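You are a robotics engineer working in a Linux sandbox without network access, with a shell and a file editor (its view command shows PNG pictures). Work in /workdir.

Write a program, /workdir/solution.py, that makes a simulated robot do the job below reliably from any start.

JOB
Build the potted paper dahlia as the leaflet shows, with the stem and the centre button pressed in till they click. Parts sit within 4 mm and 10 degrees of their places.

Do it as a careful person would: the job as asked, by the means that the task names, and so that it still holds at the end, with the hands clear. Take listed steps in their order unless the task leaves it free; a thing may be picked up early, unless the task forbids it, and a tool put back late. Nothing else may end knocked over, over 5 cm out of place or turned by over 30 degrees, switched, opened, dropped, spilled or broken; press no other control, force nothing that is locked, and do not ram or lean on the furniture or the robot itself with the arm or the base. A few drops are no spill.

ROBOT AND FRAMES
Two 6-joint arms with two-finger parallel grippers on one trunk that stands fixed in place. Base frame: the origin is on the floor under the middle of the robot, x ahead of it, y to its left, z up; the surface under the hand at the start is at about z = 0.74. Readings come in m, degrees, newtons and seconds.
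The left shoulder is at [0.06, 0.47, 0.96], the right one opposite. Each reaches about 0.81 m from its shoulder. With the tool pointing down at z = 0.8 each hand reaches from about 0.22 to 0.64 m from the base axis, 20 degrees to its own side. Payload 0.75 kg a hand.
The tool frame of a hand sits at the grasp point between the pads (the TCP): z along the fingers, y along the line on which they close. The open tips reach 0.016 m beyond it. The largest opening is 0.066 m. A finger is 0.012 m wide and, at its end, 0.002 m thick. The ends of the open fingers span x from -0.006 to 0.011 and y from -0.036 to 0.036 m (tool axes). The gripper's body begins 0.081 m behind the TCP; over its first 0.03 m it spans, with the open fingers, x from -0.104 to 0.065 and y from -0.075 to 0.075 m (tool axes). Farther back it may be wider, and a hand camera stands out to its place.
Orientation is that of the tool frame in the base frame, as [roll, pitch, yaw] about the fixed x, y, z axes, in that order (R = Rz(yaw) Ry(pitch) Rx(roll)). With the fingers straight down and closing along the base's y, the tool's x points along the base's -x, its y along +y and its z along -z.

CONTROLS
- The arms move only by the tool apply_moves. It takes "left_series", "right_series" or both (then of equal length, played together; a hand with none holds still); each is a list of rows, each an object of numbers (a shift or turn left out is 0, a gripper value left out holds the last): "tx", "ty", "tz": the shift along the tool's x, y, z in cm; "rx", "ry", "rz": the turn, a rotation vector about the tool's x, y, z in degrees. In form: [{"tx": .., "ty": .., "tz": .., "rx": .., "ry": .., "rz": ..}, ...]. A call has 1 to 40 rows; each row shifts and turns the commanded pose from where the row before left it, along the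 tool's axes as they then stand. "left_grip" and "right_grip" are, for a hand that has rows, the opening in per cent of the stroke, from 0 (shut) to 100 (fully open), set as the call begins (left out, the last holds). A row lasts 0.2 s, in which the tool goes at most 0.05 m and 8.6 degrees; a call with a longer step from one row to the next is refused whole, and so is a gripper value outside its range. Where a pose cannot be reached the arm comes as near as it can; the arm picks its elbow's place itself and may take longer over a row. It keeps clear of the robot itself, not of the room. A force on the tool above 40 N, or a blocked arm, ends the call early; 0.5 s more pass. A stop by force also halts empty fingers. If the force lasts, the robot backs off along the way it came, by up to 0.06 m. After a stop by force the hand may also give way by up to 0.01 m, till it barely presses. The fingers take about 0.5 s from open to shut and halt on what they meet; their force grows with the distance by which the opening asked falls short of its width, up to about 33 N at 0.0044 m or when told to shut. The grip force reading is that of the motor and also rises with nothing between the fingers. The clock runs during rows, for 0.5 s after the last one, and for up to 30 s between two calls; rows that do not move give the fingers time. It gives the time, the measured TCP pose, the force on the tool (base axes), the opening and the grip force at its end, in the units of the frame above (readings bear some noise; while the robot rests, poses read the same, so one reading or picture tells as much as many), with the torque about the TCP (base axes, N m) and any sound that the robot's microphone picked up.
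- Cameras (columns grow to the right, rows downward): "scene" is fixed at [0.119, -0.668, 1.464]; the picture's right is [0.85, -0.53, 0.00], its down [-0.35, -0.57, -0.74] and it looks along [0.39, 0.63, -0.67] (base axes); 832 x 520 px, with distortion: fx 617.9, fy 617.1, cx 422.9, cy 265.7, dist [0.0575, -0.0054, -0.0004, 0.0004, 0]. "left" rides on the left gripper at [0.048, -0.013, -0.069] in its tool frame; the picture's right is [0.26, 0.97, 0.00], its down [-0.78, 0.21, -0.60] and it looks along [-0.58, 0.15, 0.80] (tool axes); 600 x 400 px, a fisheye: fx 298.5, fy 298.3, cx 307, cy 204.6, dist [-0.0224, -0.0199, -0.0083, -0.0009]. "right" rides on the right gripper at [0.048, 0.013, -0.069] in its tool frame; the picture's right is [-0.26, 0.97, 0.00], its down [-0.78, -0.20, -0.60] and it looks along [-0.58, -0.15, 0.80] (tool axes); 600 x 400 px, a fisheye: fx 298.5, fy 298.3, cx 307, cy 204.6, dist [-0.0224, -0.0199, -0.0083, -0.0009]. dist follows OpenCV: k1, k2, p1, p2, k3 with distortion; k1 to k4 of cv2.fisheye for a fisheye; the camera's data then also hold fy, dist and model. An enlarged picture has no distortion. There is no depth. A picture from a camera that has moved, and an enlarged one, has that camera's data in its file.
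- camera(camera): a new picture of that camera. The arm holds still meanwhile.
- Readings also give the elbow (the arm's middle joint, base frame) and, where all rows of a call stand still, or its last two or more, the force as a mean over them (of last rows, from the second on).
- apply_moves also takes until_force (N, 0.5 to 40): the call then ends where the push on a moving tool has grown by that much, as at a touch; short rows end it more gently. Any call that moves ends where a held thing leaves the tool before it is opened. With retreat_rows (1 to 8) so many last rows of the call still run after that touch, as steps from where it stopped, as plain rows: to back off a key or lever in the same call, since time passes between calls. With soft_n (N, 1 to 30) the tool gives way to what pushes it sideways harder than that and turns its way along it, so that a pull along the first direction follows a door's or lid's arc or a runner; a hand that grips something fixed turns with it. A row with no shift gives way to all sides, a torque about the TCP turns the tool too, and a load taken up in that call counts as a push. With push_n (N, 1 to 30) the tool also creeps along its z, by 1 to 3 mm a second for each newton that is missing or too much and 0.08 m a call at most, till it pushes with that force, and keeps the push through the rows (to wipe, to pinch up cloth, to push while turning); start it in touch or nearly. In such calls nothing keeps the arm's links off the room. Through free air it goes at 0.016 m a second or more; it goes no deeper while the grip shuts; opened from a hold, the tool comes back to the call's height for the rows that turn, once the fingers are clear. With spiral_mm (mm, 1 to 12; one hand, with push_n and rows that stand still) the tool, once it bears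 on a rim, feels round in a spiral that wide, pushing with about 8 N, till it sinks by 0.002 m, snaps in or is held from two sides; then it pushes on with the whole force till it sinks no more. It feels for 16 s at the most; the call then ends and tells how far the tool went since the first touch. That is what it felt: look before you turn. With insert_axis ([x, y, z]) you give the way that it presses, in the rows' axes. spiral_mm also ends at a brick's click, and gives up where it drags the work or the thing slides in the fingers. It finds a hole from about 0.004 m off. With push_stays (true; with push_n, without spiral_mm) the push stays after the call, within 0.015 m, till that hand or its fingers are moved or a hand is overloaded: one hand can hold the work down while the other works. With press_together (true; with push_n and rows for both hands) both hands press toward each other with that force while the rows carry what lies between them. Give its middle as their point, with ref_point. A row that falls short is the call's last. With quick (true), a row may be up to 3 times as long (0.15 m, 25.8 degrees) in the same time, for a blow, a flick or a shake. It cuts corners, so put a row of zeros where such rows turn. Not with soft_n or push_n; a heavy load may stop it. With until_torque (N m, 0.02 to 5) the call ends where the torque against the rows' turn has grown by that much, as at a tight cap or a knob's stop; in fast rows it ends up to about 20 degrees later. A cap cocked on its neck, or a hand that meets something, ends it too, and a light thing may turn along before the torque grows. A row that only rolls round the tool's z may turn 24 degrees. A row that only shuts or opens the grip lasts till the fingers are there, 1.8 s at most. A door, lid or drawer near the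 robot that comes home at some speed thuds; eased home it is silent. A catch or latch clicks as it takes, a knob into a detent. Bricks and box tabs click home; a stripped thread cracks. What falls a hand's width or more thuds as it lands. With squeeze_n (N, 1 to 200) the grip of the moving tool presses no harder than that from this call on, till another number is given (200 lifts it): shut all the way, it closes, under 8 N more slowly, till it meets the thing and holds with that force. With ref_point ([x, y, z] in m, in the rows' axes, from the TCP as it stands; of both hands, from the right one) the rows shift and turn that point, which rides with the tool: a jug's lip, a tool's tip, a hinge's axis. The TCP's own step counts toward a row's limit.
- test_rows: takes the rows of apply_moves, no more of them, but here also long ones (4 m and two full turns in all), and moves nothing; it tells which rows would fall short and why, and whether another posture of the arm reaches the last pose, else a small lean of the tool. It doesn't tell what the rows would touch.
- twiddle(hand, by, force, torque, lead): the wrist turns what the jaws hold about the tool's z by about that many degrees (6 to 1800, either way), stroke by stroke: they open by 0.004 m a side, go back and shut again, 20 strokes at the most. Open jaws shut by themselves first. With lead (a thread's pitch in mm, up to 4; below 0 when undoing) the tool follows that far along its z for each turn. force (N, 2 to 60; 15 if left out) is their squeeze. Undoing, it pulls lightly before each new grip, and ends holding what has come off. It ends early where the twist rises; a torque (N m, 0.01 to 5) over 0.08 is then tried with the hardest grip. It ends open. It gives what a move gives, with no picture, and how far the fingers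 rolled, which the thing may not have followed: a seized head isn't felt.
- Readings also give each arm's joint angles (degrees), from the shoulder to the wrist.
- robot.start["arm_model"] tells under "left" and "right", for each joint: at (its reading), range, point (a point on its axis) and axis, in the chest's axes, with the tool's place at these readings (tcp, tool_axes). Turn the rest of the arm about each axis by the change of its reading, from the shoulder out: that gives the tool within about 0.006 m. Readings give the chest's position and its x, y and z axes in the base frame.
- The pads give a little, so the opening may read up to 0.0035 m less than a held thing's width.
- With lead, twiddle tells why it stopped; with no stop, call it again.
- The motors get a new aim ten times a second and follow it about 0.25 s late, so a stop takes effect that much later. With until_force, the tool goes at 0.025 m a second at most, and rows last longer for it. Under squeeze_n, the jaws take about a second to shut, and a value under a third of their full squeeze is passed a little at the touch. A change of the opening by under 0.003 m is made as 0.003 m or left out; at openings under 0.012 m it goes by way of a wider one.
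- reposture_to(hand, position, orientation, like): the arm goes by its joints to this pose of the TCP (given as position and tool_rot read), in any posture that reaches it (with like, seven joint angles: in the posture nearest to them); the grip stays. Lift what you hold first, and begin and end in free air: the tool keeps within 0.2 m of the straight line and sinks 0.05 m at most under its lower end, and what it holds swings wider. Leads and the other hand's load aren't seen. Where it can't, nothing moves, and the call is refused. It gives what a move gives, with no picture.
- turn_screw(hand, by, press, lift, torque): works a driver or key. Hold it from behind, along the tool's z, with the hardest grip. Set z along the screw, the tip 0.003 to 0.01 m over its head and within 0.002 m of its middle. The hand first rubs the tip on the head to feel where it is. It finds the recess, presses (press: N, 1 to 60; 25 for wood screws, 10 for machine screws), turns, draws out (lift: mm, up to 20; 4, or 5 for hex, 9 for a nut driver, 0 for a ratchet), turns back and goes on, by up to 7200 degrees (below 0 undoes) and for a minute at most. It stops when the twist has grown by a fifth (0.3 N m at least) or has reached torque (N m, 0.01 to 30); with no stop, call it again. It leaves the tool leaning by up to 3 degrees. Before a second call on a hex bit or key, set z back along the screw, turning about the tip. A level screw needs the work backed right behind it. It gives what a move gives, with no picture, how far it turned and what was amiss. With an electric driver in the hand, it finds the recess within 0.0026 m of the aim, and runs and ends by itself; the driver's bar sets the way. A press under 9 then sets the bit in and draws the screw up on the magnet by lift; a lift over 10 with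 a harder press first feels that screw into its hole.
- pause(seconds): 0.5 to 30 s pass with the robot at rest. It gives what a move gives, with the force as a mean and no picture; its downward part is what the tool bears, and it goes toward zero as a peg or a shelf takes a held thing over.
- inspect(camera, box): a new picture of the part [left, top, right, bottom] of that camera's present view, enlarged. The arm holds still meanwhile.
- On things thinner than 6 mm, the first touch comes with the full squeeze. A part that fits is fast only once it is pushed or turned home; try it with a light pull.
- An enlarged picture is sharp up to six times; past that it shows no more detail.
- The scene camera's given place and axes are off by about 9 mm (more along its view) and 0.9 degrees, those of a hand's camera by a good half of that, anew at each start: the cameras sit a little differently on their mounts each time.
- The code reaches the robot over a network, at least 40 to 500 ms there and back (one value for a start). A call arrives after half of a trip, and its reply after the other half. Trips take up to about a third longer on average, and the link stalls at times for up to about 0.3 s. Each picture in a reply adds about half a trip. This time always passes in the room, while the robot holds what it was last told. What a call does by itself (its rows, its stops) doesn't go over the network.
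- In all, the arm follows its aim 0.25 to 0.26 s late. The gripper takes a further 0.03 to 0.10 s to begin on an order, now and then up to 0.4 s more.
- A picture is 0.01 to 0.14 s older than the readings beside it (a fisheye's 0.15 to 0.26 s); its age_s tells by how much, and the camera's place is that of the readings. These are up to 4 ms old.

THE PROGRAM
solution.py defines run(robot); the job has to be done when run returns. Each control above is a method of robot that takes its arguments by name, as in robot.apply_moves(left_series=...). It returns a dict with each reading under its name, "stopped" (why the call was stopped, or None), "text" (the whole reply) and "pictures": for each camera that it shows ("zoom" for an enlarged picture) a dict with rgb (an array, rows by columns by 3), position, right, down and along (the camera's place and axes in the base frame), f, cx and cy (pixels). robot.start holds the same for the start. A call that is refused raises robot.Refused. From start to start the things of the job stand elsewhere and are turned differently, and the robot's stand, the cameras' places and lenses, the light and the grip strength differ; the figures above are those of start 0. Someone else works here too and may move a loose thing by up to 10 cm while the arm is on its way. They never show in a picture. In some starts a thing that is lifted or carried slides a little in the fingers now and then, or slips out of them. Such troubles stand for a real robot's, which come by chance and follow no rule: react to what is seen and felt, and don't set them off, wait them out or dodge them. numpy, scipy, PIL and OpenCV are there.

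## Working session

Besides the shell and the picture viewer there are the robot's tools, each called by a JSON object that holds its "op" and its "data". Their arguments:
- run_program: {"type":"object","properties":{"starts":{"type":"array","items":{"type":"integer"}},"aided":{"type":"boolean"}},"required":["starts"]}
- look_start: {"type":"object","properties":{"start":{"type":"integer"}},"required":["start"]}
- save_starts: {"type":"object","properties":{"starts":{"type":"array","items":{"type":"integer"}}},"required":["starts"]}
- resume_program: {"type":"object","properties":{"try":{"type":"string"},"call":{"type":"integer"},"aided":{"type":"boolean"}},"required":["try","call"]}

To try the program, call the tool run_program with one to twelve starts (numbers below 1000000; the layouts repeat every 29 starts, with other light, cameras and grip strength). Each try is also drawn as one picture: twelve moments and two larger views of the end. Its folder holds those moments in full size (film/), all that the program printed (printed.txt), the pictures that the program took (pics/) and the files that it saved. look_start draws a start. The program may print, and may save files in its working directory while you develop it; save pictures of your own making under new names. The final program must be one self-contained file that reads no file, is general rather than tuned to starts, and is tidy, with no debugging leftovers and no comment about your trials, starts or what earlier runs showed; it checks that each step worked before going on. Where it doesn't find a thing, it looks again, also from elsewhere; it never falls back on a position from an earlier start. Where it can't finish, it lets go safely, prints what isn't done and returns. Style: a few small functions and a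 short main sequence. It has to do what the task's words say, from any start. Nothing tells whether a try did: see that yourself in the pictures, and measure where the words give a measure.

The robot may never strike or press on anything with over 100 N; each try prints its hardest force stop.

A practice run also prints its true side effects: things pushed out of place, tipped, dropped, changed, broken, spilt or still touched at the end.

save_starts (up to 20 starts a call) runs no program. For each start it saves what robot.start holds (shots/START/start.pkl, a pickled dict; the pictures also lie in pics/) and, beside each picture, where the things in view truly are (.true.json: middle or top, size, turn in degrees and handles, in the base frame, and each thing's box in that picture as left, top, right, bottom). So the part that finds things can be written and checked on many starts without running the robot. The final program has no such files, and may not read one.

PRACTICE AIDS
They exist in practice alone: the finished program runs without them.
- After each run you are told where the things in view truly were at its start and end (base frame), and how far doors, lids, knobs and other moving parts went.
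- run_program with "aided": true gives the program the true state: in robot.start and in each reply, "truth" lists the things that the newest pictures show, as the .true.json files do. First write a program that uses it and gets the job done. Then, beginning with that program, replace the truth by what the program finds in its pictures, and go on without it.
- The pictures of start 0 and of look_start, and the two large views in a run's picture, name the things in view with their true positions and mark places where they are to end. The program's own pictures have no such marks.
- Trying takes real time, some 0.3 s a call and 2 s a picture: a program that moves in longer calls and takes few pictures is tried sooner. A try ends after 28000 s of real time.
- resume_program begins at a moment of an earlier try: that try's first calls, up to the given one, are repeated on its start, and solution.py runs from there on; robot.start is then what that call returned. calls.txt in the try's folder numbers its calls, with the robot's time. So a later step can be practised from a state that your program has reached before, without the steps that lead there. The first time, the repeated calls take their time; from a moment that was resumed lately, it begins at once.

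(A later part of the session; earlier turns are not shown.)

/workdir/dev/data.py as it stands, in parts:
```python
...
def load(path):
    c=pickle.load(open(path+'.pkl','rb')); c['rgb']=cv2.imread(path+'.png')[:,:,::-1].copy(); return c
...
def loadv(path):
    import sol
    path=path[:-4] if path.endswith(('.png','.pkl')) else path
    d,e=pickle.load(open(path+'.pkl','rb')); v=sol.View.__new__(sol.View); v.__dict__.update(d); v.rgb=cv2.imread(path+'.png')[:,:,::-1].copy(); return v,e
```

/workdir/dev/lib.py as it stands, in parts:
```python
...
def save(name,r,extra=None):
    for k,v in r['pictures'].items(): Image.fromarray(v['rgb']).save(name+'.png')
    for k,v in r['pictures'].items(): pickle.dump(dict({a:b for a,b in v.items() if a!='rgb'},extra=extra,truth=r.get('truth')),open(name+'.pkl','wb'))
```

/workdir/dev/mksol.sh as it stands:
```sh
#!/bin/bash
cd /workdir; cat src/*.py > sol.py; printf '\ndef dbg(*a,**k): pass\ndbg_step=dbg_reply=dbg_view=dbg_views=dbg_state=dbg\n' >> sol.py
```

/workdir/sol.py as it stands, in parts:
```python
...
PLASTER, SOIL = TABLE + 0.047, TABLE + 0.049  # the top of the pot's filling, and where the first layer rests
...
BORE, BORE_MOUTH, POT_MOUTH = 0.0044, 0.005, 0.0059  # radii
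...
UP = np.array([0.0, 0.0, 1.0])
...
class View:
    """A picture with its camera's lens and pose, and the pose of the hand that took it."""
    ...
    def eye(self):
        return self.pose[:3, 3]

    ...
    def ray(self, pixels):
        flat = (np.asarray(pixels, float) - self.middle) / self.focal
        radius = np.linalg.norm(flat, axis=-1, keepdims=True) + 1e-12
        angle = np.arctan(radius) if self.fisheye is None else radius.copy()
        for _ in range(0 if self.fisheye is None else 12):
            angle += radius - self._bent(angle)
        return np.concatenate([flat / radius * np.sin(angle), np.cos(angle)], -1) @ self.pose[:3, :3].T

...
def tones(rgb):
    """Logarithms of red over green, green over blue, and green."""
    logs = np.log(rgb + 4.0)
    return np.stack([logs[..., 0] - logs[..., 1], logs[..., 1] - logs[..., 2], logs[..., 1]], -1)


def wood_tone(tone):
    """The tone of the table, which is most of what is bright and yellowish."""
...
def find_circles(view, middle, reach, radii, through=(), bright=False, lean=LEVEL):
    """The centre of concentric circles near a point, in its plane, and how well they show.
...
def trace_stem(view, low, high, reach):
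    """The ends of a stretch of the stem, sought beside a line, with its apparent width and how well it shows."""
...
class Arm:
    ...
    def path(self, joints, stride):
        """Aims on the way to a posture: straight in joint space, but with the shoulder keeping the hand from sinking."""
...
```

```bash
cd /workdir && python - <<'E'
from PIL import Image
import glob
fs=sorted(glob.glob('runs/053_start175/pics/*_zoom.png'), key=lambda f:int(f.split('/')[-1].split('_')[0]))
print(len(fs),[f.split('/')[-1] for f in fs[:24]])
o=Image.new('RGB',(1800,1200))
for i,f in enumerate(fs[1:7]): o.paste(Image.open(f).resize((600,600)),(i%3*600,i//3*600))
o.save('view/a.png')
E
cat src/35_fine.py; cat runs/053_start175/pics/125_zoom.json
```

```text
21 ['081_zoom.png', '125_zoom.png', '129_zoom.png', '157_zoom.png', '161_zoom.png', '190_zoom.png', '194_zoom.png', '222_zoom.png', '226_zoom.png', '254_zoom.png', '257_zoom.png', '285_zoom.png', '288_zoom.png', '315_zoom.png', '319_zoom.png', '346_zoom.png', '349_zoom.png', '377_zoom.png', '380_zoom.png', '407_zoom.png', '411_zoom.png']


# ---------------------------------------------------------------- close looks

def edge_field(view, grid, signed=False):
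    """Edges as complex numbers, faint and strong ones nearly alike: the way that green darkens, or else the doubled angle across them."""
    logs = cv2.GaussianBlur(np.log(view.sample(grid) + 8.0), (0, 0), 1.5 if signed else 1.2)
    slope = cv2.Sobel(logs, -1, 1, 0, scale=1 / 8) + 1j * cv2.Sobel(logs, -1, 0, 1, scale=1 / 8)
    if signed:
        strength = abs(slope[..., 1]) + 1e-9
        return -slope[..., 1] / strength * np.minimum(np.log1p(strength / 0.01), 1.5)
    field = (slope ** 2).sum(axis=-1)
    strength = np.sqrt(abs(field)) + 1e-9
    return field / strength ** 2 * np.log1p(strength / 0.015)


def circle_scores(field, grid, radii, order=2):
    """How well concentric circles show in a field of edges round each inner point of its grid, and those points."""
    step = np.linalg.norm(grid[0, 1] - grid[0, 0])
    offsets = plan_grid(np.zeros(3), max(radii) + 4 * step, step)
    ring = sum(np.exp(-0.5 * ((apart(offsets, 0) - radius) / (1.3 * step)) ** 2) / radius for radius in radii)
    kernel = ring / ring.sum() * np.exp(1j * order * np.arctan2(offsets[..., 1], offsets[..., 0]))
    score = sum(cv2.matchTemplate(part(field).astype(np.float32), part(kernel).astype(np.float32), cv2.TM_CCORR) for part in (np.real, np.imag))
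    inner = slice(len(offsets) // 2, -(len(offsets) // 2))
    return score, grid[inner, inner]


def best_of(scores, points):
    return points.reshape(-1, 3)[scores.argmax()], scores.max()


def find_circles(view, middle, reach, radii, through=(), bright=False, lean=LEVEL):
    """The centre of concentric circles near a point, in its plane, and how well they show.
    With through, only what is seen through bore openings at these points counts; with bright, only a bright disc."""
    step = 0.0001 if reach + max(radii) < 0.026 else 0.0002
    grid = plan_grid(middle, reach + max(radii) + 5 * step, step, lean)
    field = edge_field(view, grid, bright)
    for opening in through:
        field *= apart(view.eye + (grid - view.eye) * (opening - view.eye)[2] / (middle - view.eye)[2], opening) < BORE - 0.0004
    return best_of(*circle_scores(field, grid, radii, 1 if bright else 2))


def hub_circles(part):
    return (part.hub,) if part is PARTS["button"] else (BORE, BORE_MOUTH, part.hub)


def find_hub(view, part, guess, reach, depth, lean=LEVEL):
    """The middle of a hub's top, whose distance is told by its apparent size, and how well it shows."""
    rises = np.arange(-depth, depth + 1e-6, 0.001)
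    fits = [find_circles(view, guess + (view.eye - guess) * rise / (view.eye - guess)[2], reach, hub_circles(part), lean=lean) for rise in rises]
    scores = np.array([score for _, score in fits])
    weights = np.maximum(scores - 0.93 * scores.max(), 1e-9)
    return weights @ np.array([middle for middle, _ in fits]) / weights.sum(), scores.max()


def petal_turn(view, top, part, facing=0.0, spread=180.0):
    """The bearing of a petal's tip, from the slant of the petals' flanks within a spread of bearings."""
    bearings = facing + np.arange(-spread, spread, 1.0)
    radii = np.linspace(0.37, 0.53, 20)[:, None, None] * (part.length + 0.003)
    points = top + (part.rim - part.height) * UP + radii * heading(bearings)
    warm = view.tone_at(points) @ (1, -0.8, 0)
    own = np.median(warm[0])
    near = cv2.dilate(cv2.erode((abs(warm - own) < 0.07 + 0.1 * abs(own)).astype(np.uint8), np.ones((3, 3))), np.ones((5, 7)))
    slant = (edge_field(view, points).imag * near)[2:].sum(axis=0)
    return np.degrees(np.angle(-1j * slant @ np.exp(1j * np.radians(part.tips * bearings)))) / part.tips


def leaf_turn(view, top, part, guess):
    """The bearing of a pair of leaves, at which their flanks have green inside and none outside; in doubt, the one nearer to the guess."""
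    shares, offs = np.linspace(0.3, 0.49, 20), np.arange(-90, 270, 0.5)
    points = top + (part.rim - part.height) * UP + shares[:, None, None] * part.length * heading(guess + offs)
    green = cv2.GaussianBlur(colour_masks(view.tone_at(points))["green"].astype(np.float32), (15, 1), 3)
    flanks = np.round(240 * (0.512 - shares)).astype(int)
    score = sum(np.roll(rise, flank) - np.roll(rise, -flank) for rise, flank in zip(np.gradient(green, axis=1), flanks))
    return guess + offs[((score[:360] + score[360:]) * (2 + np.cos(np.radians(offs[:360])))).argmax()]


def sepal_turn(view, top, part):
    """The bearing of a sepal, from the bright midribs, since the calyx's outline is lost against the leaves."""
    bearings = np.arange(360.0)
    light = view.tone_at(top - 0.008 * UP + np.linspace(0.0115, 0.021, 20)[:, None, None] * heading(bearings))[..., 2]
    ribs = np.clip(light - np.maximum(np.roll(light, 3, axis=1), np.roll(light, -3, axis=1)), 0, 0.06).sum(axis=0)
    return bearings[(np.exp(-0.5 * (wrap(bearings[:, None] - bearings, 360 / part.tips) / 2) ** 2) @ ribs).argmax()]


def turned_by(view, top, part, guess):
    """How far a part below the hand is turned from a guess."""
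    if part.tips == 2:
        return wrap(leaf_turn(view, top, part, guess) - guess, 180)
    top = find_circles(view, top, 0.003, (part.hub,))[0]
    found = sepal_turn(view, top, part) if part.colour == "green" else petal_turn(view, top, part, bearing(view.hand[:3, 2]), 60)
    return wrap(found - guess, 360 / part.tips)


def trace_stem(view, low, high, reach):
    """The ends of a stretch of the stem, sought beside a line, with its apparent width and how well it shows."""
    step, along = 0.0001, np.linspace(0, 1, 60)[:, None]
    across = unit(np.cross(high - low, low - view.eye))
    offsets = np.arange(-reach - 0.006, reach + 0.006, step)
    tone = tones(cv2.GaussianBlur(view.sample((low + along * (high - low))[:, None] + offsets[:, None] * across), (0, 0), 1.0))
    columns, leans = np.arange(len(offsets)), np.arange(-80, 81)
    sheared = np.clip(columns + np.round(leans[:, None, None] * (along - 0.5)).astype(int), 0, len(offsets) - 1)
    green, slope = (image[np.arange(len(along))[:, None], sheared].mean(axis=1)
                    for image in (np.clip(-tone[..., 0] / 0.15, 0, 1), np.clip(np.gradient(tone[..., 2], axis=1), -0.25, 0.25)))
    band = cv2.blur(green, (71, 1)) - cv2.blur(green, (121, 1))
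    lean, column = np.unravel_index(band.argmax(), band.shape)
    edges = []
    for side in (-1, 1):
        near = (abs(columns - column - side * STEM_RADIUS / step) < 9) * (abs(leans - leans[lean]) < 12)[:, None]
        row, edge = np.unravel_index((side * slope * near).argmax(), near.shape)
        edges.append(offsets[edge] + np.array([-0.5, 0.5]) * leans[row] * step)
    return np.array([low, high]) + np.mean(edges, axis=0)[:, None] * across, np.mean(edges[1] - edges[0]), band.max() / 0.41
{"position": [0.3191, -0.0581, 1.1203], "right": [0.0919, -0.9812, -0.1702], "down": [-0.9935, -0.0791, -0.081], "along": [0.066, 0.1764, -0.9821], "f": 1477.6, "cx": 236.8, "cy": 894.0, "age_s": 0.2}
```

View /workdir/view/a.png

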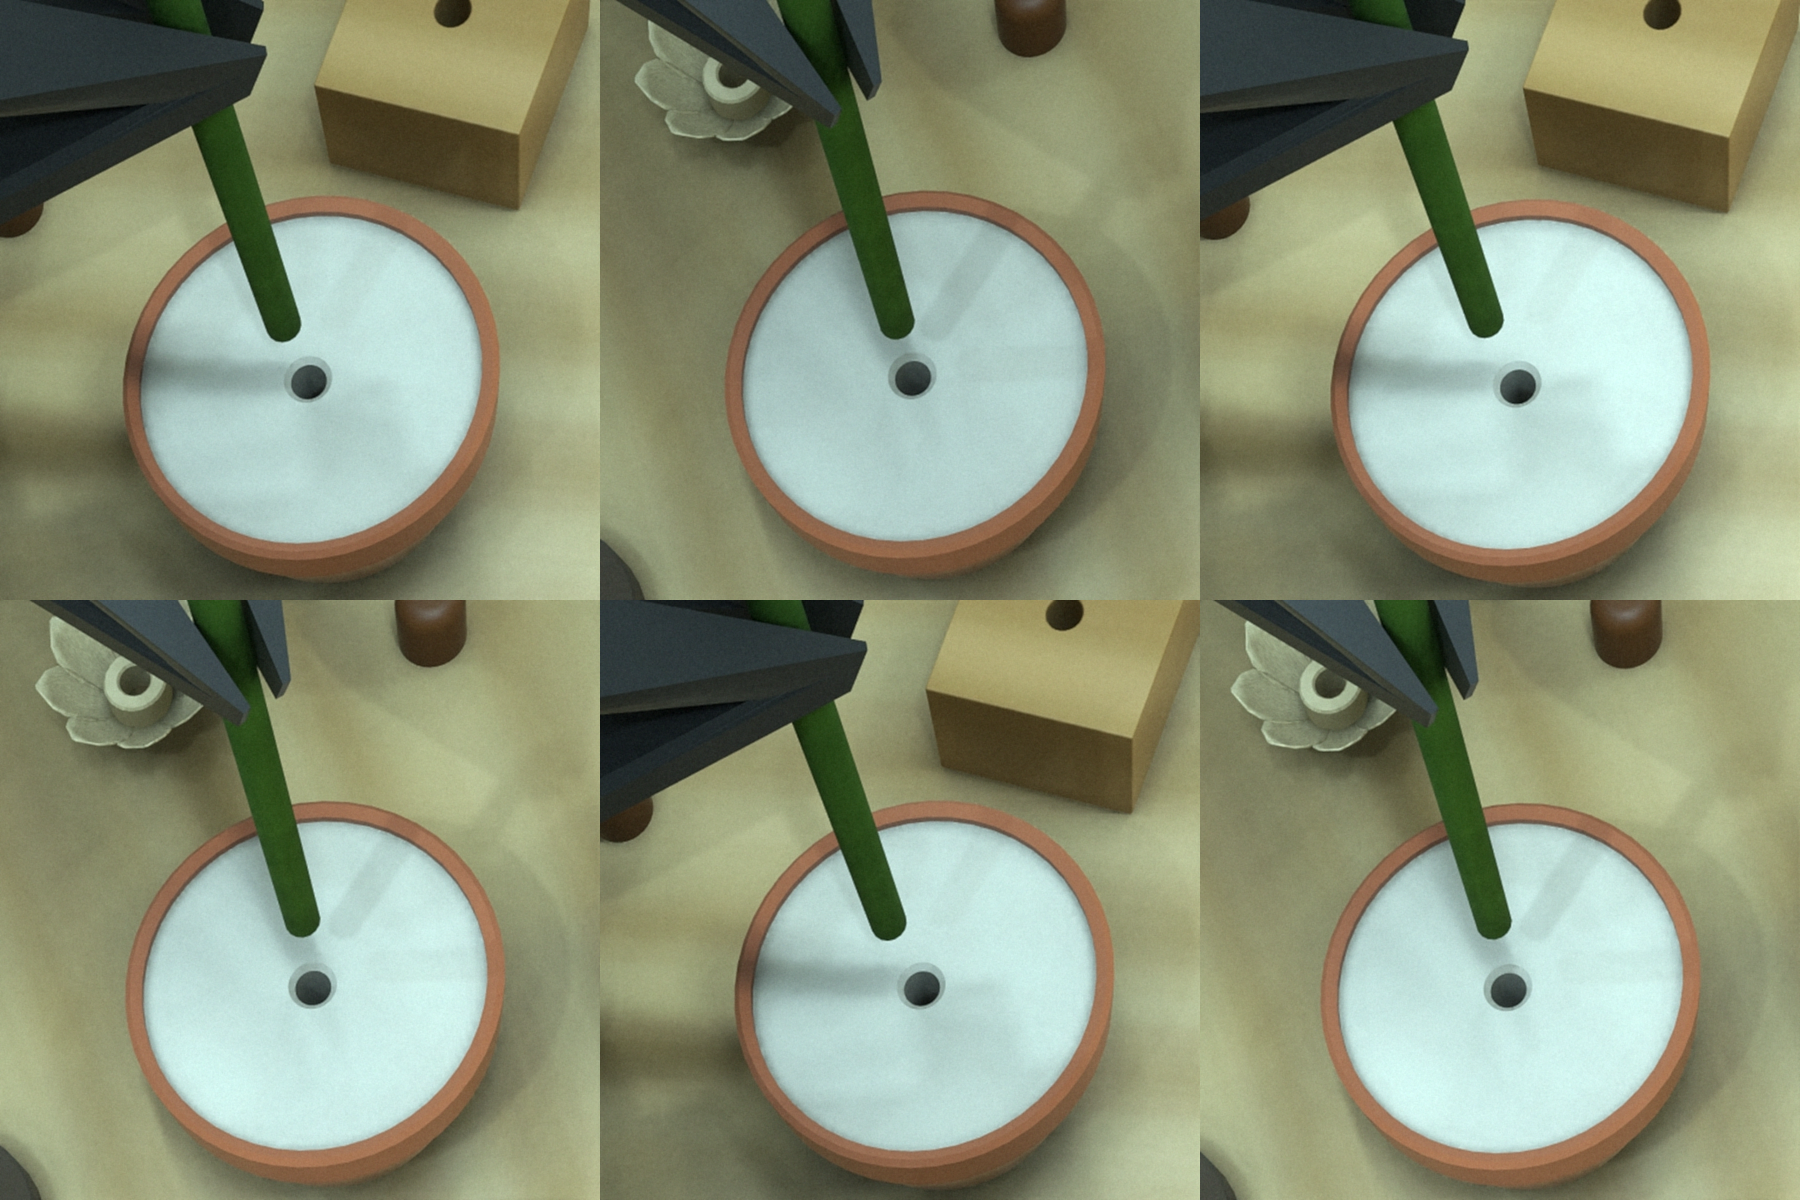

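View /workdir/view/ends053.png

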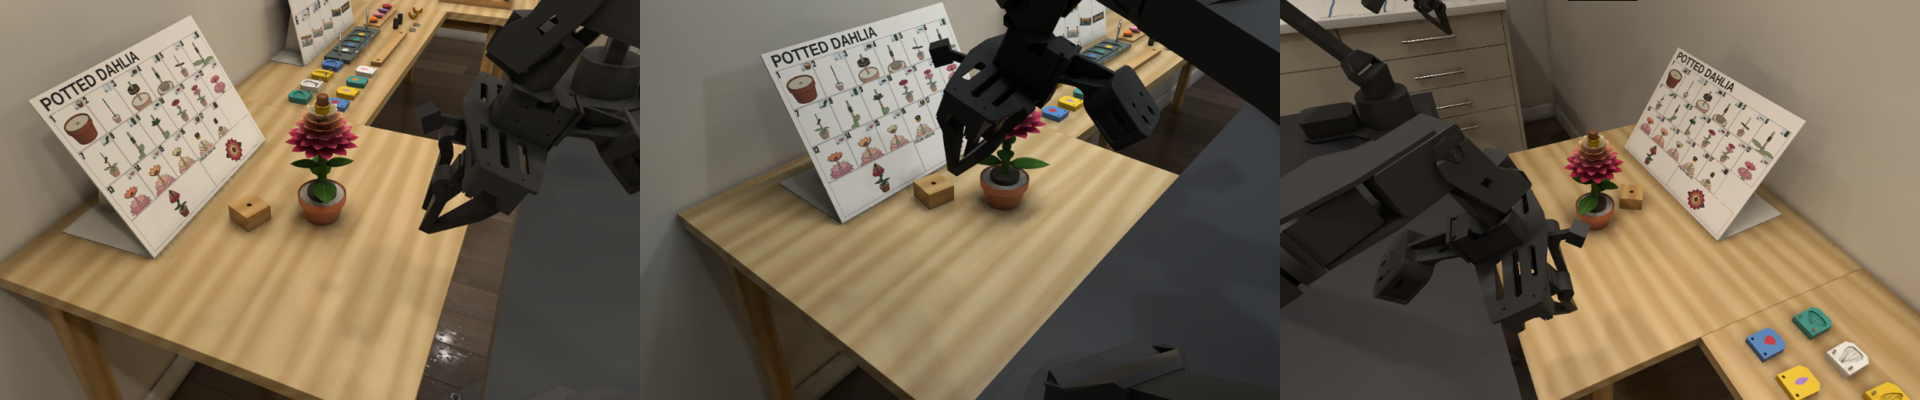

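```bash
cd /workdir && cat src/20_view.py; cat dev/data.py | head -60
```

```text
# ---------------------------------------------------------------- pictures

class View:
    """A picture with its camera's lens and pose, and the pose of the hand that took it."""

    def __init__(self, picture, pose=None, hand=None):
        self.rgb, self.hand = picture["rgb"], hand
        left, _, right = np.linalg.svd(np.array([picture["right"], picture["down"], picture["along"]]).T)
        self.pose = frame(picture["position"], left @ right) if pose is None else pose
        self.focal = np.array([picture["f"], picture.get("fy", picture["f"])])
        self.middle = np.array([picture["cx"], picture["cy"]])
        self.fisheye = np.asarray(picture["dist"]) if picture.get("model") == "fisheye" else None

    @property
    def eye(self):
        return self.pose[:3, 3]

    def project(self, points):
        local = (np.asarray(points) - self.eye) @ self.pose[:3, :3]
        if self.fisheye is None:
            return local[..., :2] / np.maximum(local[..., 2:], 1e-6) * self.focal + self.middle
        radius = np.linalg.norm(local[..., :2], axis=-1, keepdims=True) + 1e-12
        angle = np.minimum(np.arctan2(radius, local[..., 2:]), 1.2)
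        return local[..., :2] / radius * self._bent(angle) * self.focal + self.middle

    def ray(self, pixels):
        flat = (np.asarray(pixels, float) - self.middle) / self.focal
        radius = np.linalg.norm(flat, axis=-1, keepdims=True) + 1e-12
        angle = np.arctan(radius) if self.fisheye is None else radius.copy()
        for _ in range(0 if self.fisheye is None else 12):
            angle += radius - self._bent(angle)
        return np.concatenate([flat / radius * np.sin(angle), np.cos(angle)], -1) @ self.pose[:3, :3].T

    def sample(self, points):
        """Colours at a two-dimensional array of points; black outside the picture."""
        pixels = self.project(points).astype(np.float32)
        return cv2.remap(self.rgb.astype(np.float32), pixels[..., 0], pixels[..., 1], cv2.INTER_LINEAR)

    def tone_at(self, points, blur=0.8):
        """Tones relative to the table's at a two-dimensional array of points."""
        return tones(cv2.GaussianBlur(self.sample(points), (0, 0), blur)) - wood_tone(tones(self.rgb[::3, ::3]))

    def _bent(self, angle):
        return angle * (1 + angle ** 2 * np.polyval(self.fisheye[::-1], angle ** 2))


def plan_grid(middle, reach, step, lean=LEVEL):
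    """A grid of points round the middle; if it is level, rows run along y and columns along x."""
    offsets = np.arange(-round(reach / step), round(reach / step) + 1) * step
    return middle + offsets[:, None] * lean[:, 0] + offsets[:, None, None] * lean[:, 1]


def tones(rgb):
    """Logarithms of red over green, green over blue, and green."""
    logs = np.log(rgb + 4.0)
    return np.stack([logs[..., 0] - logs[..., 1], logs[..., 1] - logs[..., 2], logs[..., 1]], -1)


def wood_tone(tone):
    """The tone of the table, which is most of what is bright and yellowish."""
    flat = tone.reshape(-1, 3)
    flat = flat[(flat[:, 0] > 0) & (flat[:, 0] < 0.4) & (flat[:, 1] > 0.17) & (flat[:, 1] < 0.65) & (flat[:, 2] > 4.1)]
    if len(flat) < 200:
        return np.array([0.18, 0.34, 5.15])
    return np.median(flat[flat[:, 2] > np.percentile(flat[:, 2], 85) - 0.6], axis=0)


import sys,json,pickle,glob
sys.path.insert(0,'/workdir')
import cv2,numpy as np
def load(path):
    c=pickle.load(open(path+'.pkl','rb')); c['rgb']=cv2.imread(path+'.png')[:,:,::-1].copy(); return c
def truth(s):
    d={}
    for cam in ('scene','left','right'):
        for t in json.load(open(f'/workdir/shots/{s}/pics/000_{cam}.true.json'))['things']: d[(t['name'],tuple(t['centre']))]=t
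    return list(d.values())
def grid(ims,w,scale=1):
    ims=[np.clip(i,0,255).astype(np.uint8) for i in ims]; ims=[i if i.ndim==3 else np.dstack([i]*3) for i in ims]
    while len(ims)%w: ims.append(ims[0]*0)
    g=np.vstack([np.hstack(ims[i:i+w]) for i in range(0,len(ims),w)])
    if scale!=1: g=cv2.resize(g,None,fx=scale,fy=scale,interpolation=cv2.INTER_AREA if scale<1 else cv2.INTER_CUBIC)
    cv2.imwrite('/workdir/view/a.png',g[:,:,::-1])
NAME={'weighted clay pot':'pot','felt soil disc':'felt disc','stem sleeve':'sleeve','large leaf pair':'large leaves','small leaf pair':'small leaves','star calyx':'calyx','crimson petal ring':'crimson ring','dark pink petal ring':'dark pink ring','rose pink petal ring':'rose pink ring','coral petal ring':'coral ring','peach petal ring':'peach ring','cream petal ring':'cream ring','stamen ring':'stamen ring','flower stem':'stem'}
def survey(run,s,N=9):
    import sol
    class R: start=pickle.load(open(f'/workdir/shots/{s}/start.pkl','rb'))
    arms=[sol.Arm(R,h) for h in sol.SIDE]; shots=[]
    for a in arms:
        for n in range(N):
            c=load(f'/workdir/runs/{run}_start{s}/{a.hand}_{n}'); shots.append((a,c))
    return arms,shots
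def plot(series,w=640,h=150,label=''):
    im=np.full((h,w,3),255,np.uint8); lo=min(np.min(s) for s in series); hi=max(np.max(s) for s in series)+1e-9
    Y=lambda v:(h-8-(np.asarray(v)-lo)/(hi-lo)*(h-16)).astype(int)
    if lo<0<hi: cv2.line(im,(0,int(Y(0))),(w,int(Y(0))),(200,200,200))
    for s,c in zip(series,[(0,0,200),(220,0,0),(0,150,0),(200,150,0)]):
        p=np.c_[np.linspace(4,w-4,len(s)).astype(int),Y(s)].astype(np.int32); cv2.polylines(im,[p],False,c,1,cv2.LINE_AA)
        for q in p: cv2.circle(im,tuple(map(int,q)),1,c,-1)
    cv2.putText(im,'%s %.2f..%.2f'%(label,lo,hi),(4,12),0,0.4,(0,0,0)); im[-1]=0; im[:,-1]=0; return im
def loadv(path):
    import sol
    path=path[:-4] if path.endswith(('.png','.pkl')) else path
    d,e=pickle.load(open(path+'.pkl','rb')); v=sol.View.__new__(sol.View); v.__dict__.update(d); v.rgb=cv2.imread(path+'.png')[:,:,::-1].copy(); return v,e
```

View /workdir/runs/053_start177/film.png

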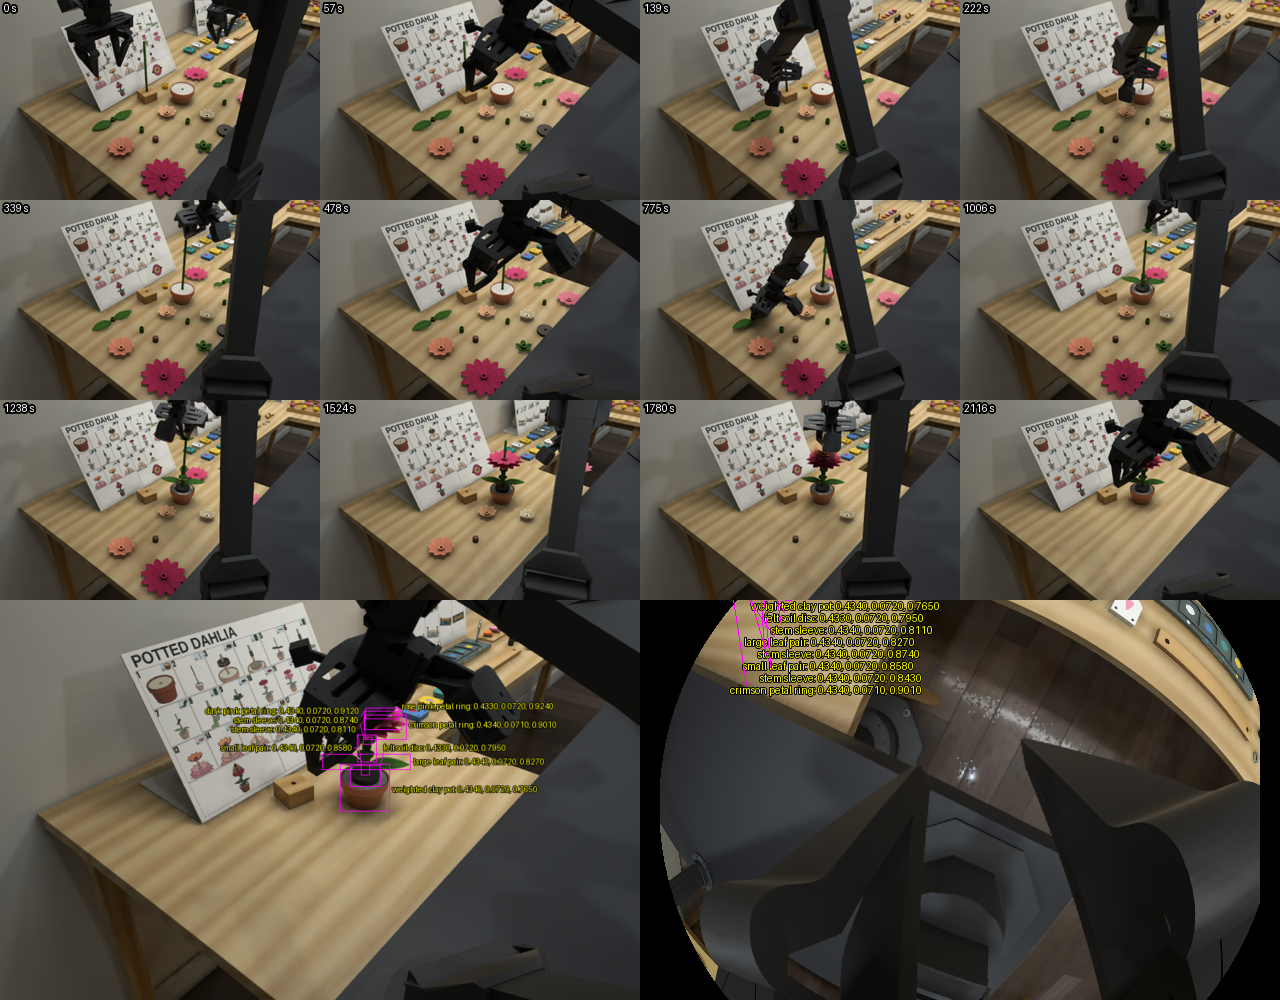

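```bash
cd /workdir && grep -n "tones(\|wood_tone\|tone_at" src/*.py | cut -c1-190; bash dev/mksol.sh; cat > dev/t60.py <<'E'
import sys,glob,json; sys.path[:0]=['/workdir','/workdir/dev']
import numpy as np,cv2,sol
from sol import *
def pic(f):
    p=json.load(open(f[:-4]+'.json')); p['rgb']=cv2.imread(f)[:,:,::-1].copy(); return p
for n in (125,129,157,161):
    v=View(pic(f'runs/053_start175/pics/{n}_zoom.png'))
    r=v.ray([310,380]); g=v.eye+r*(PLASTER-v.eye[2])/r[2]
    hole,rd=find_circles(v,g,0.014,(POT_MOUTH,))
    e,w,s=trace_stem(v,hole+.034*UP,hole+.074*UP,.014)
    print(n,'round %.2f width %.4f shows %.2f'%(rd,w,s),'plaster',tones(v.rgb[450,300].astype(float)).round(2),'wood',wood_tone(tones(v.rgb[::3,::3])).round(2),'table',np.median(tones(v.rgb[250:550,520:590].astype(float)).reshape(-1,3),0).round(2))
rows=[]
for d in sorted(glob.glob('runs/04[245]_*')+glob.glob('runs/05[123]_*')):
    for h in ('left','right'):
        fs=sorted(glob.glob(f'{d}/pics/0[0-9][0-9]_{h}.png'))[1:8]
        if not fs: continue
        t=np.vstack([tones(cv2.imread(f)[::4,::4,::-1].astype(float)).reshape(-1,3) for f in fs])
        m=t[(t[:,0]>-.2)&(t[:,0]<.5)&(t[:,1]>.15)&(t[:,1]<.8)&(t[:,2]>4.3)]
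        rows.append((*np.median(m,0).round(2),*np.median([wood_tone(tones(cv2.imread(f)[::3,::3,::-1].astype(float))) for f in fs],0).round(2),d[5:],h))
for k in (0,1,2):
    rows.sort(key=lambda r:r[k]); print('--',k,len(rows))
    for r in rows[:5]+rows[-4:]: print(*r)
E
python dev/t60.py
```

```text
src/20_view.py:39:    def tone_at(self, points, blur=0.8):
src/20_view.py:41:        return tones(cv2.GaussianBlur(self.sample(points), (0, 0), blur)) - wood_tone(tones(self.rgb[::3, ::3]))
src/20_view.py:53:def tones(rgb):
src/20_view.py:59:def wood_tone(tone):
src/30_find.py:90:    tone = view.tone_at(grid)
src/30_find.py:112:    return sum(colour_masks(view.tone_at(grid, 0.3))[colour].astype(np.float32) for view in views)
src/35_fine.py:61:    warm = view.tone_at(points) @ (1, -0.8, 0)
src/35_fine.py:72:    green = cv2.GaussianBlur(colour_masks(view.tone_at(points))["green"].astype(np.float32), (15, 1), 3)
src/35_fine.py:81:    light = view.tone_at(top - 0.008 * UP + np.linspace(0.0115, 0.021, 20)[:, None, None] * heading(bearings))[..., 2]
src/35_fine.py:100:    tone = tones(cv2.GaussianBlur(view.sample((low + along * (high - low))[:, None] + offsets[:, None] * across), (0, 0), 1.0))
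src/37_fallen.py:32:    tones_seen = [view.tone_at(ring, 0.3)[0] for view in looking_down(views, top)]
125 round 0.97 width 0.0075 shows 0.21 plaster [-0.14  0.02  5.38] wood [0.05 0.34 4.84] table [-0.03  0.25  5.17]
129 round 1.32 width 0.0077 shows 0.20 plaster [-0.15  0.02  5.36] wood [0.15 0.3  4.67] table [-0.03  0.25  4.93]
157 round 0.95 width 0.0074 shows 0.19 plaster [-0.15  0.02  5.45] wood [0.05 0.34 4.94] table [-0.03  0.25  5.24]
161 round 1.28 width 0.0077 shows 0.20 plaster [-0.15  0.03  5.46] wood [0.18 0.3  4.8 ] table [-0.03  0.25  5.06]
-- 0 144
-0.03 0.25 5.23 0.03 0.29 5.08 053_start175 right
0.06 0.24 5.48 0.08 0.25 5.46 052_start170 left
0.07 0.22 5.18 0.07 0.22 5.16 042_start117 left
0.08 0.24 5.23 0.08 0.24 5.22 044_start125 right
0.08 0.27 5.12 0.08 0.27 5.12 052_start161 left
0.21 0.35 5.01 0.21 0.36 5.06 053_start176 right
0.22 0.37 5.05 0.22 0.39 5.09 042_start123 right
0.23 0.35 5.02 0.24 0.36 5.08 045_start164 right
0.23 0.36 5.0 0.23 0.36 5.03 052_start167 left
-- 1 144
0.07 0.22 5.18 0.07 0.22 5.16 042_start117 left
0.06 0.24 5.48 0.08 0.25 5.46 052_start170 left
0.08 0.24 5.23 0.08 0.24 5.22 044_start125 right
0.09 0.24 5.24 0.09 0.24 5.24 042_start120 right
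0.12 0.24 5.31 0.12 0.24 5.33 053_start173 right
0.18 0.37 5.06 0.18 0.38 5.11 052_start165 left
0.22 0.37 5.05 0.22 0.39 5.09 042_start123 right
0.21 0.38 5.2 0.21 0.39 5.24 042_start123 left
0.18 0.39 5.08 0.19 0.4 5.1 052_start160 left
-- 2 144
0.2 0.34 4.9 0.2 0.34 4.91 051_start154 left
0.21 0.35 4.91 0.21 0.36 4.96 051_start154 right
0.18 0.36 4.92 0.18 0.36 4.94 052_start163 left
0.19 0.31 4.93 0.19 0.31 4.99 052_start162 left
0.18 0.34 4.93 0.18 0.34 4.94 044_start135 left
0.15 0.32 5.31 0.15 0.33 5.35 053_start179 right
0.14 0.26 5.33 0.14 0.26 5.32 052_start169 right
0.15 0.33 5.34 0.14 0.34 5.4 052_start171 left
0.06 0.24 5.48 0.08 0.25 5.46 052_start170 left
```

```bash
cd /workdir && cp sol.py sol_old.py && python - <<'E'
def edit(p,a,b):
    s=open(p).read(); assert s.count(a)==1,(a,s.count(a)); open(p,'w').write(s.replace(a,b))
edit('src/20_view.py',"(flat[:, 0] > 0) &","(flat[:, 0] > -0.1) &")
edit('src/35_fine.py','''    columns, leans = np.arange(len(offsets)), np.arange(-80, 81)
''','''    cast = np.minimum(np.median(tone[..., 0], axis=1, keepdims=True), 0)  # how green the background looks to this camera
    columns, leans = np.arange(len(offsets)), np.arange(-80, 81)
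''')
edit('src/35_fine.py',"np.clip(-tone[..., 0] / 0.15, 0, 1)","np.clip((cast - tone[..., 0]) / 0.15, 0, 1)")
E
bash dev/mksol.sh; cat > dev/t61.py <<'E'
import sys,glob,json; sys.path[:0]=['/workdir','/workdir/dev']
import numpy as np,cv2,sol,sol_old
from sol import *
from data import loadv
def pic(f):
    p=json.load(open(f[:-4]+'.json')); p['rgb']=cv2.imread(f)[:,:,::-1].copy(); return p
for n in (125,129,157,161):
    v=View(pic(f'runs/053_start175/pics/{n}_zoom.png'))
    r=v.ray([310,380]); g=v.eye+r*(PLASTER-v.eye[2])/r[2]
    hole,rd=find_circles(v,g,0.014,(POT_MOUTH,))
    e,w,s=trace_stem(v,hole+.034*UP,hole+.074*UP,.014)
    print(n,'round %.2f width %.4f shows %.2f'%(rd,w,s),wood_tone(tones(v.rgb[::3,::3])).round(2),'nohole',[round(float(find_circles(v,g+o,0.012,(POT_MOUTH,))[1]),2) for o in np.array([[0,.03,0],[0,-.03,0],[-.025,0,0],[.03,0,0]])])
R=[]
for f in sorted(glob.glob('runs/05[12]_*/v/*_hole.pkl')+glob.glob('runs/04[24]_*/v/*_hole.pkl')):
    v,e=loadv(f); h=e['hole']; a=sol_old.trace_stem(v,h+.034*UP,h+.074*UP,.014); b=trace_stem(v,h+.034*UP,h+.074*UP,.014)
    R.append((e['round'],a[2],b[2],abs(a[0]-b[0]).max()*1000))
R=np.array(R); print('hole',len(R),np.percentile(R,[0,5,50,100],axis=0).round(2))
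R=[]
for f in sorted(glob.glob('runs/05[12]_*/v/*_stem.pkl')+glob.glob('runs/04[24]_*/v/*_stem.pkl')):
    v,e=loadv(f); l,h=e['ends']; a=sol_old.trace_stem(v,l,h,.012); b=trace_stem(v,l,h,.012)
    R.append((a[2],b[2],abs(a[0]-b[0]).max()*1000))
R=np.array(R); print('stem',len(R),np.percentile(R,[0,5,50,100],axis=0).round(2))
D=[]
for f in sorted(glob.glob('runs/052_*/v/*_seated.png')+glob.glob('runs/052_*/v/*_petals.png')+glob.glob('runs/052_*/v/*_survey.png')):
    t=tones(cv2.imread(f)[::3,::3,::-1].astype(float)); D.append((abs(wood_tone(t)-sol_old.wood_tone(t))[:2].max().round(3),f[5:],wood_tone(t).round(2),sol_old.wood_tone(t).round(2)))
D.sort(key=lambda d:-d[0]); print(len(D)); [print(*d) for d in D[:8]]
E
time python dev/t61.py
```

```text
125 round 0.97 width 0.0075 shows 0.87 [-0.02  0.28  5.04] nohole [0.44, 0.39, 0.36, 0.75]
129 round 1.32 width 0.0077 shows 0.83 [-0.02  0.28  4.89] nohole [0.7, 0.35, 0.36, 0.37]
157 round 0.95 width 0.0074 shows 0.88 [-0.02  0.28  5.12] nohole [0.47, 0.37, 0.36, 0.78]
161 round 1.28 width 0.0077 shows 0.85 [-0.02  0.27  5.03] nohole [0.73, 0.37, 0.35, 0.4]
hole 104 [[1.07 0.65 0.81 0.  ]
 [1.2  0.8  0.84 0.  ]
 [1.35 0.91 0.91 0.  ]
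 [1.53 0.98 0.98 0.  ]]
stem 48 [[0.86 0.86 0.  ]
 [0.88 0.88 0.  ]
 [0.94 0.94 0.  ]
 [0.97 0.97 0.  ]]
1201
0.04 052_start170/v/004_survey.png [0.01 0.24 5.54] [0.05 0.25 5.5 ]
0.034 052_start171/v/001_survey.png [0.07 0.33 5.48] [0.11 0.34 5.44]
0.033 052_start170/v/006_survey.png [0.03 0.25 5.52] [0.06 0.27 5.48]
0.032 052_start170/v/147_survey.png [0.02 0.24 5.54] [0.05 0.26 5.5 ]
0.026 052_start170/v/079_petals.png [0.03 0.23 5.52] [0.06 0.24 5.49]
0.026 052_start170/v/144_survey.png [0.05 0.25 5.5 ] [0.08 0.26 5.46]
0.025 052_start170/v/133_petals.png [0.06 0.24 5.5 ] [0.08 0.26 5.46]
0.02 052_start170/v/005_survey.png [0.05 0.24 5.5 ] [0.07 0.25 5.48]
real	1m7.351s
user	0m59.361s
sys	0m3.253s
```

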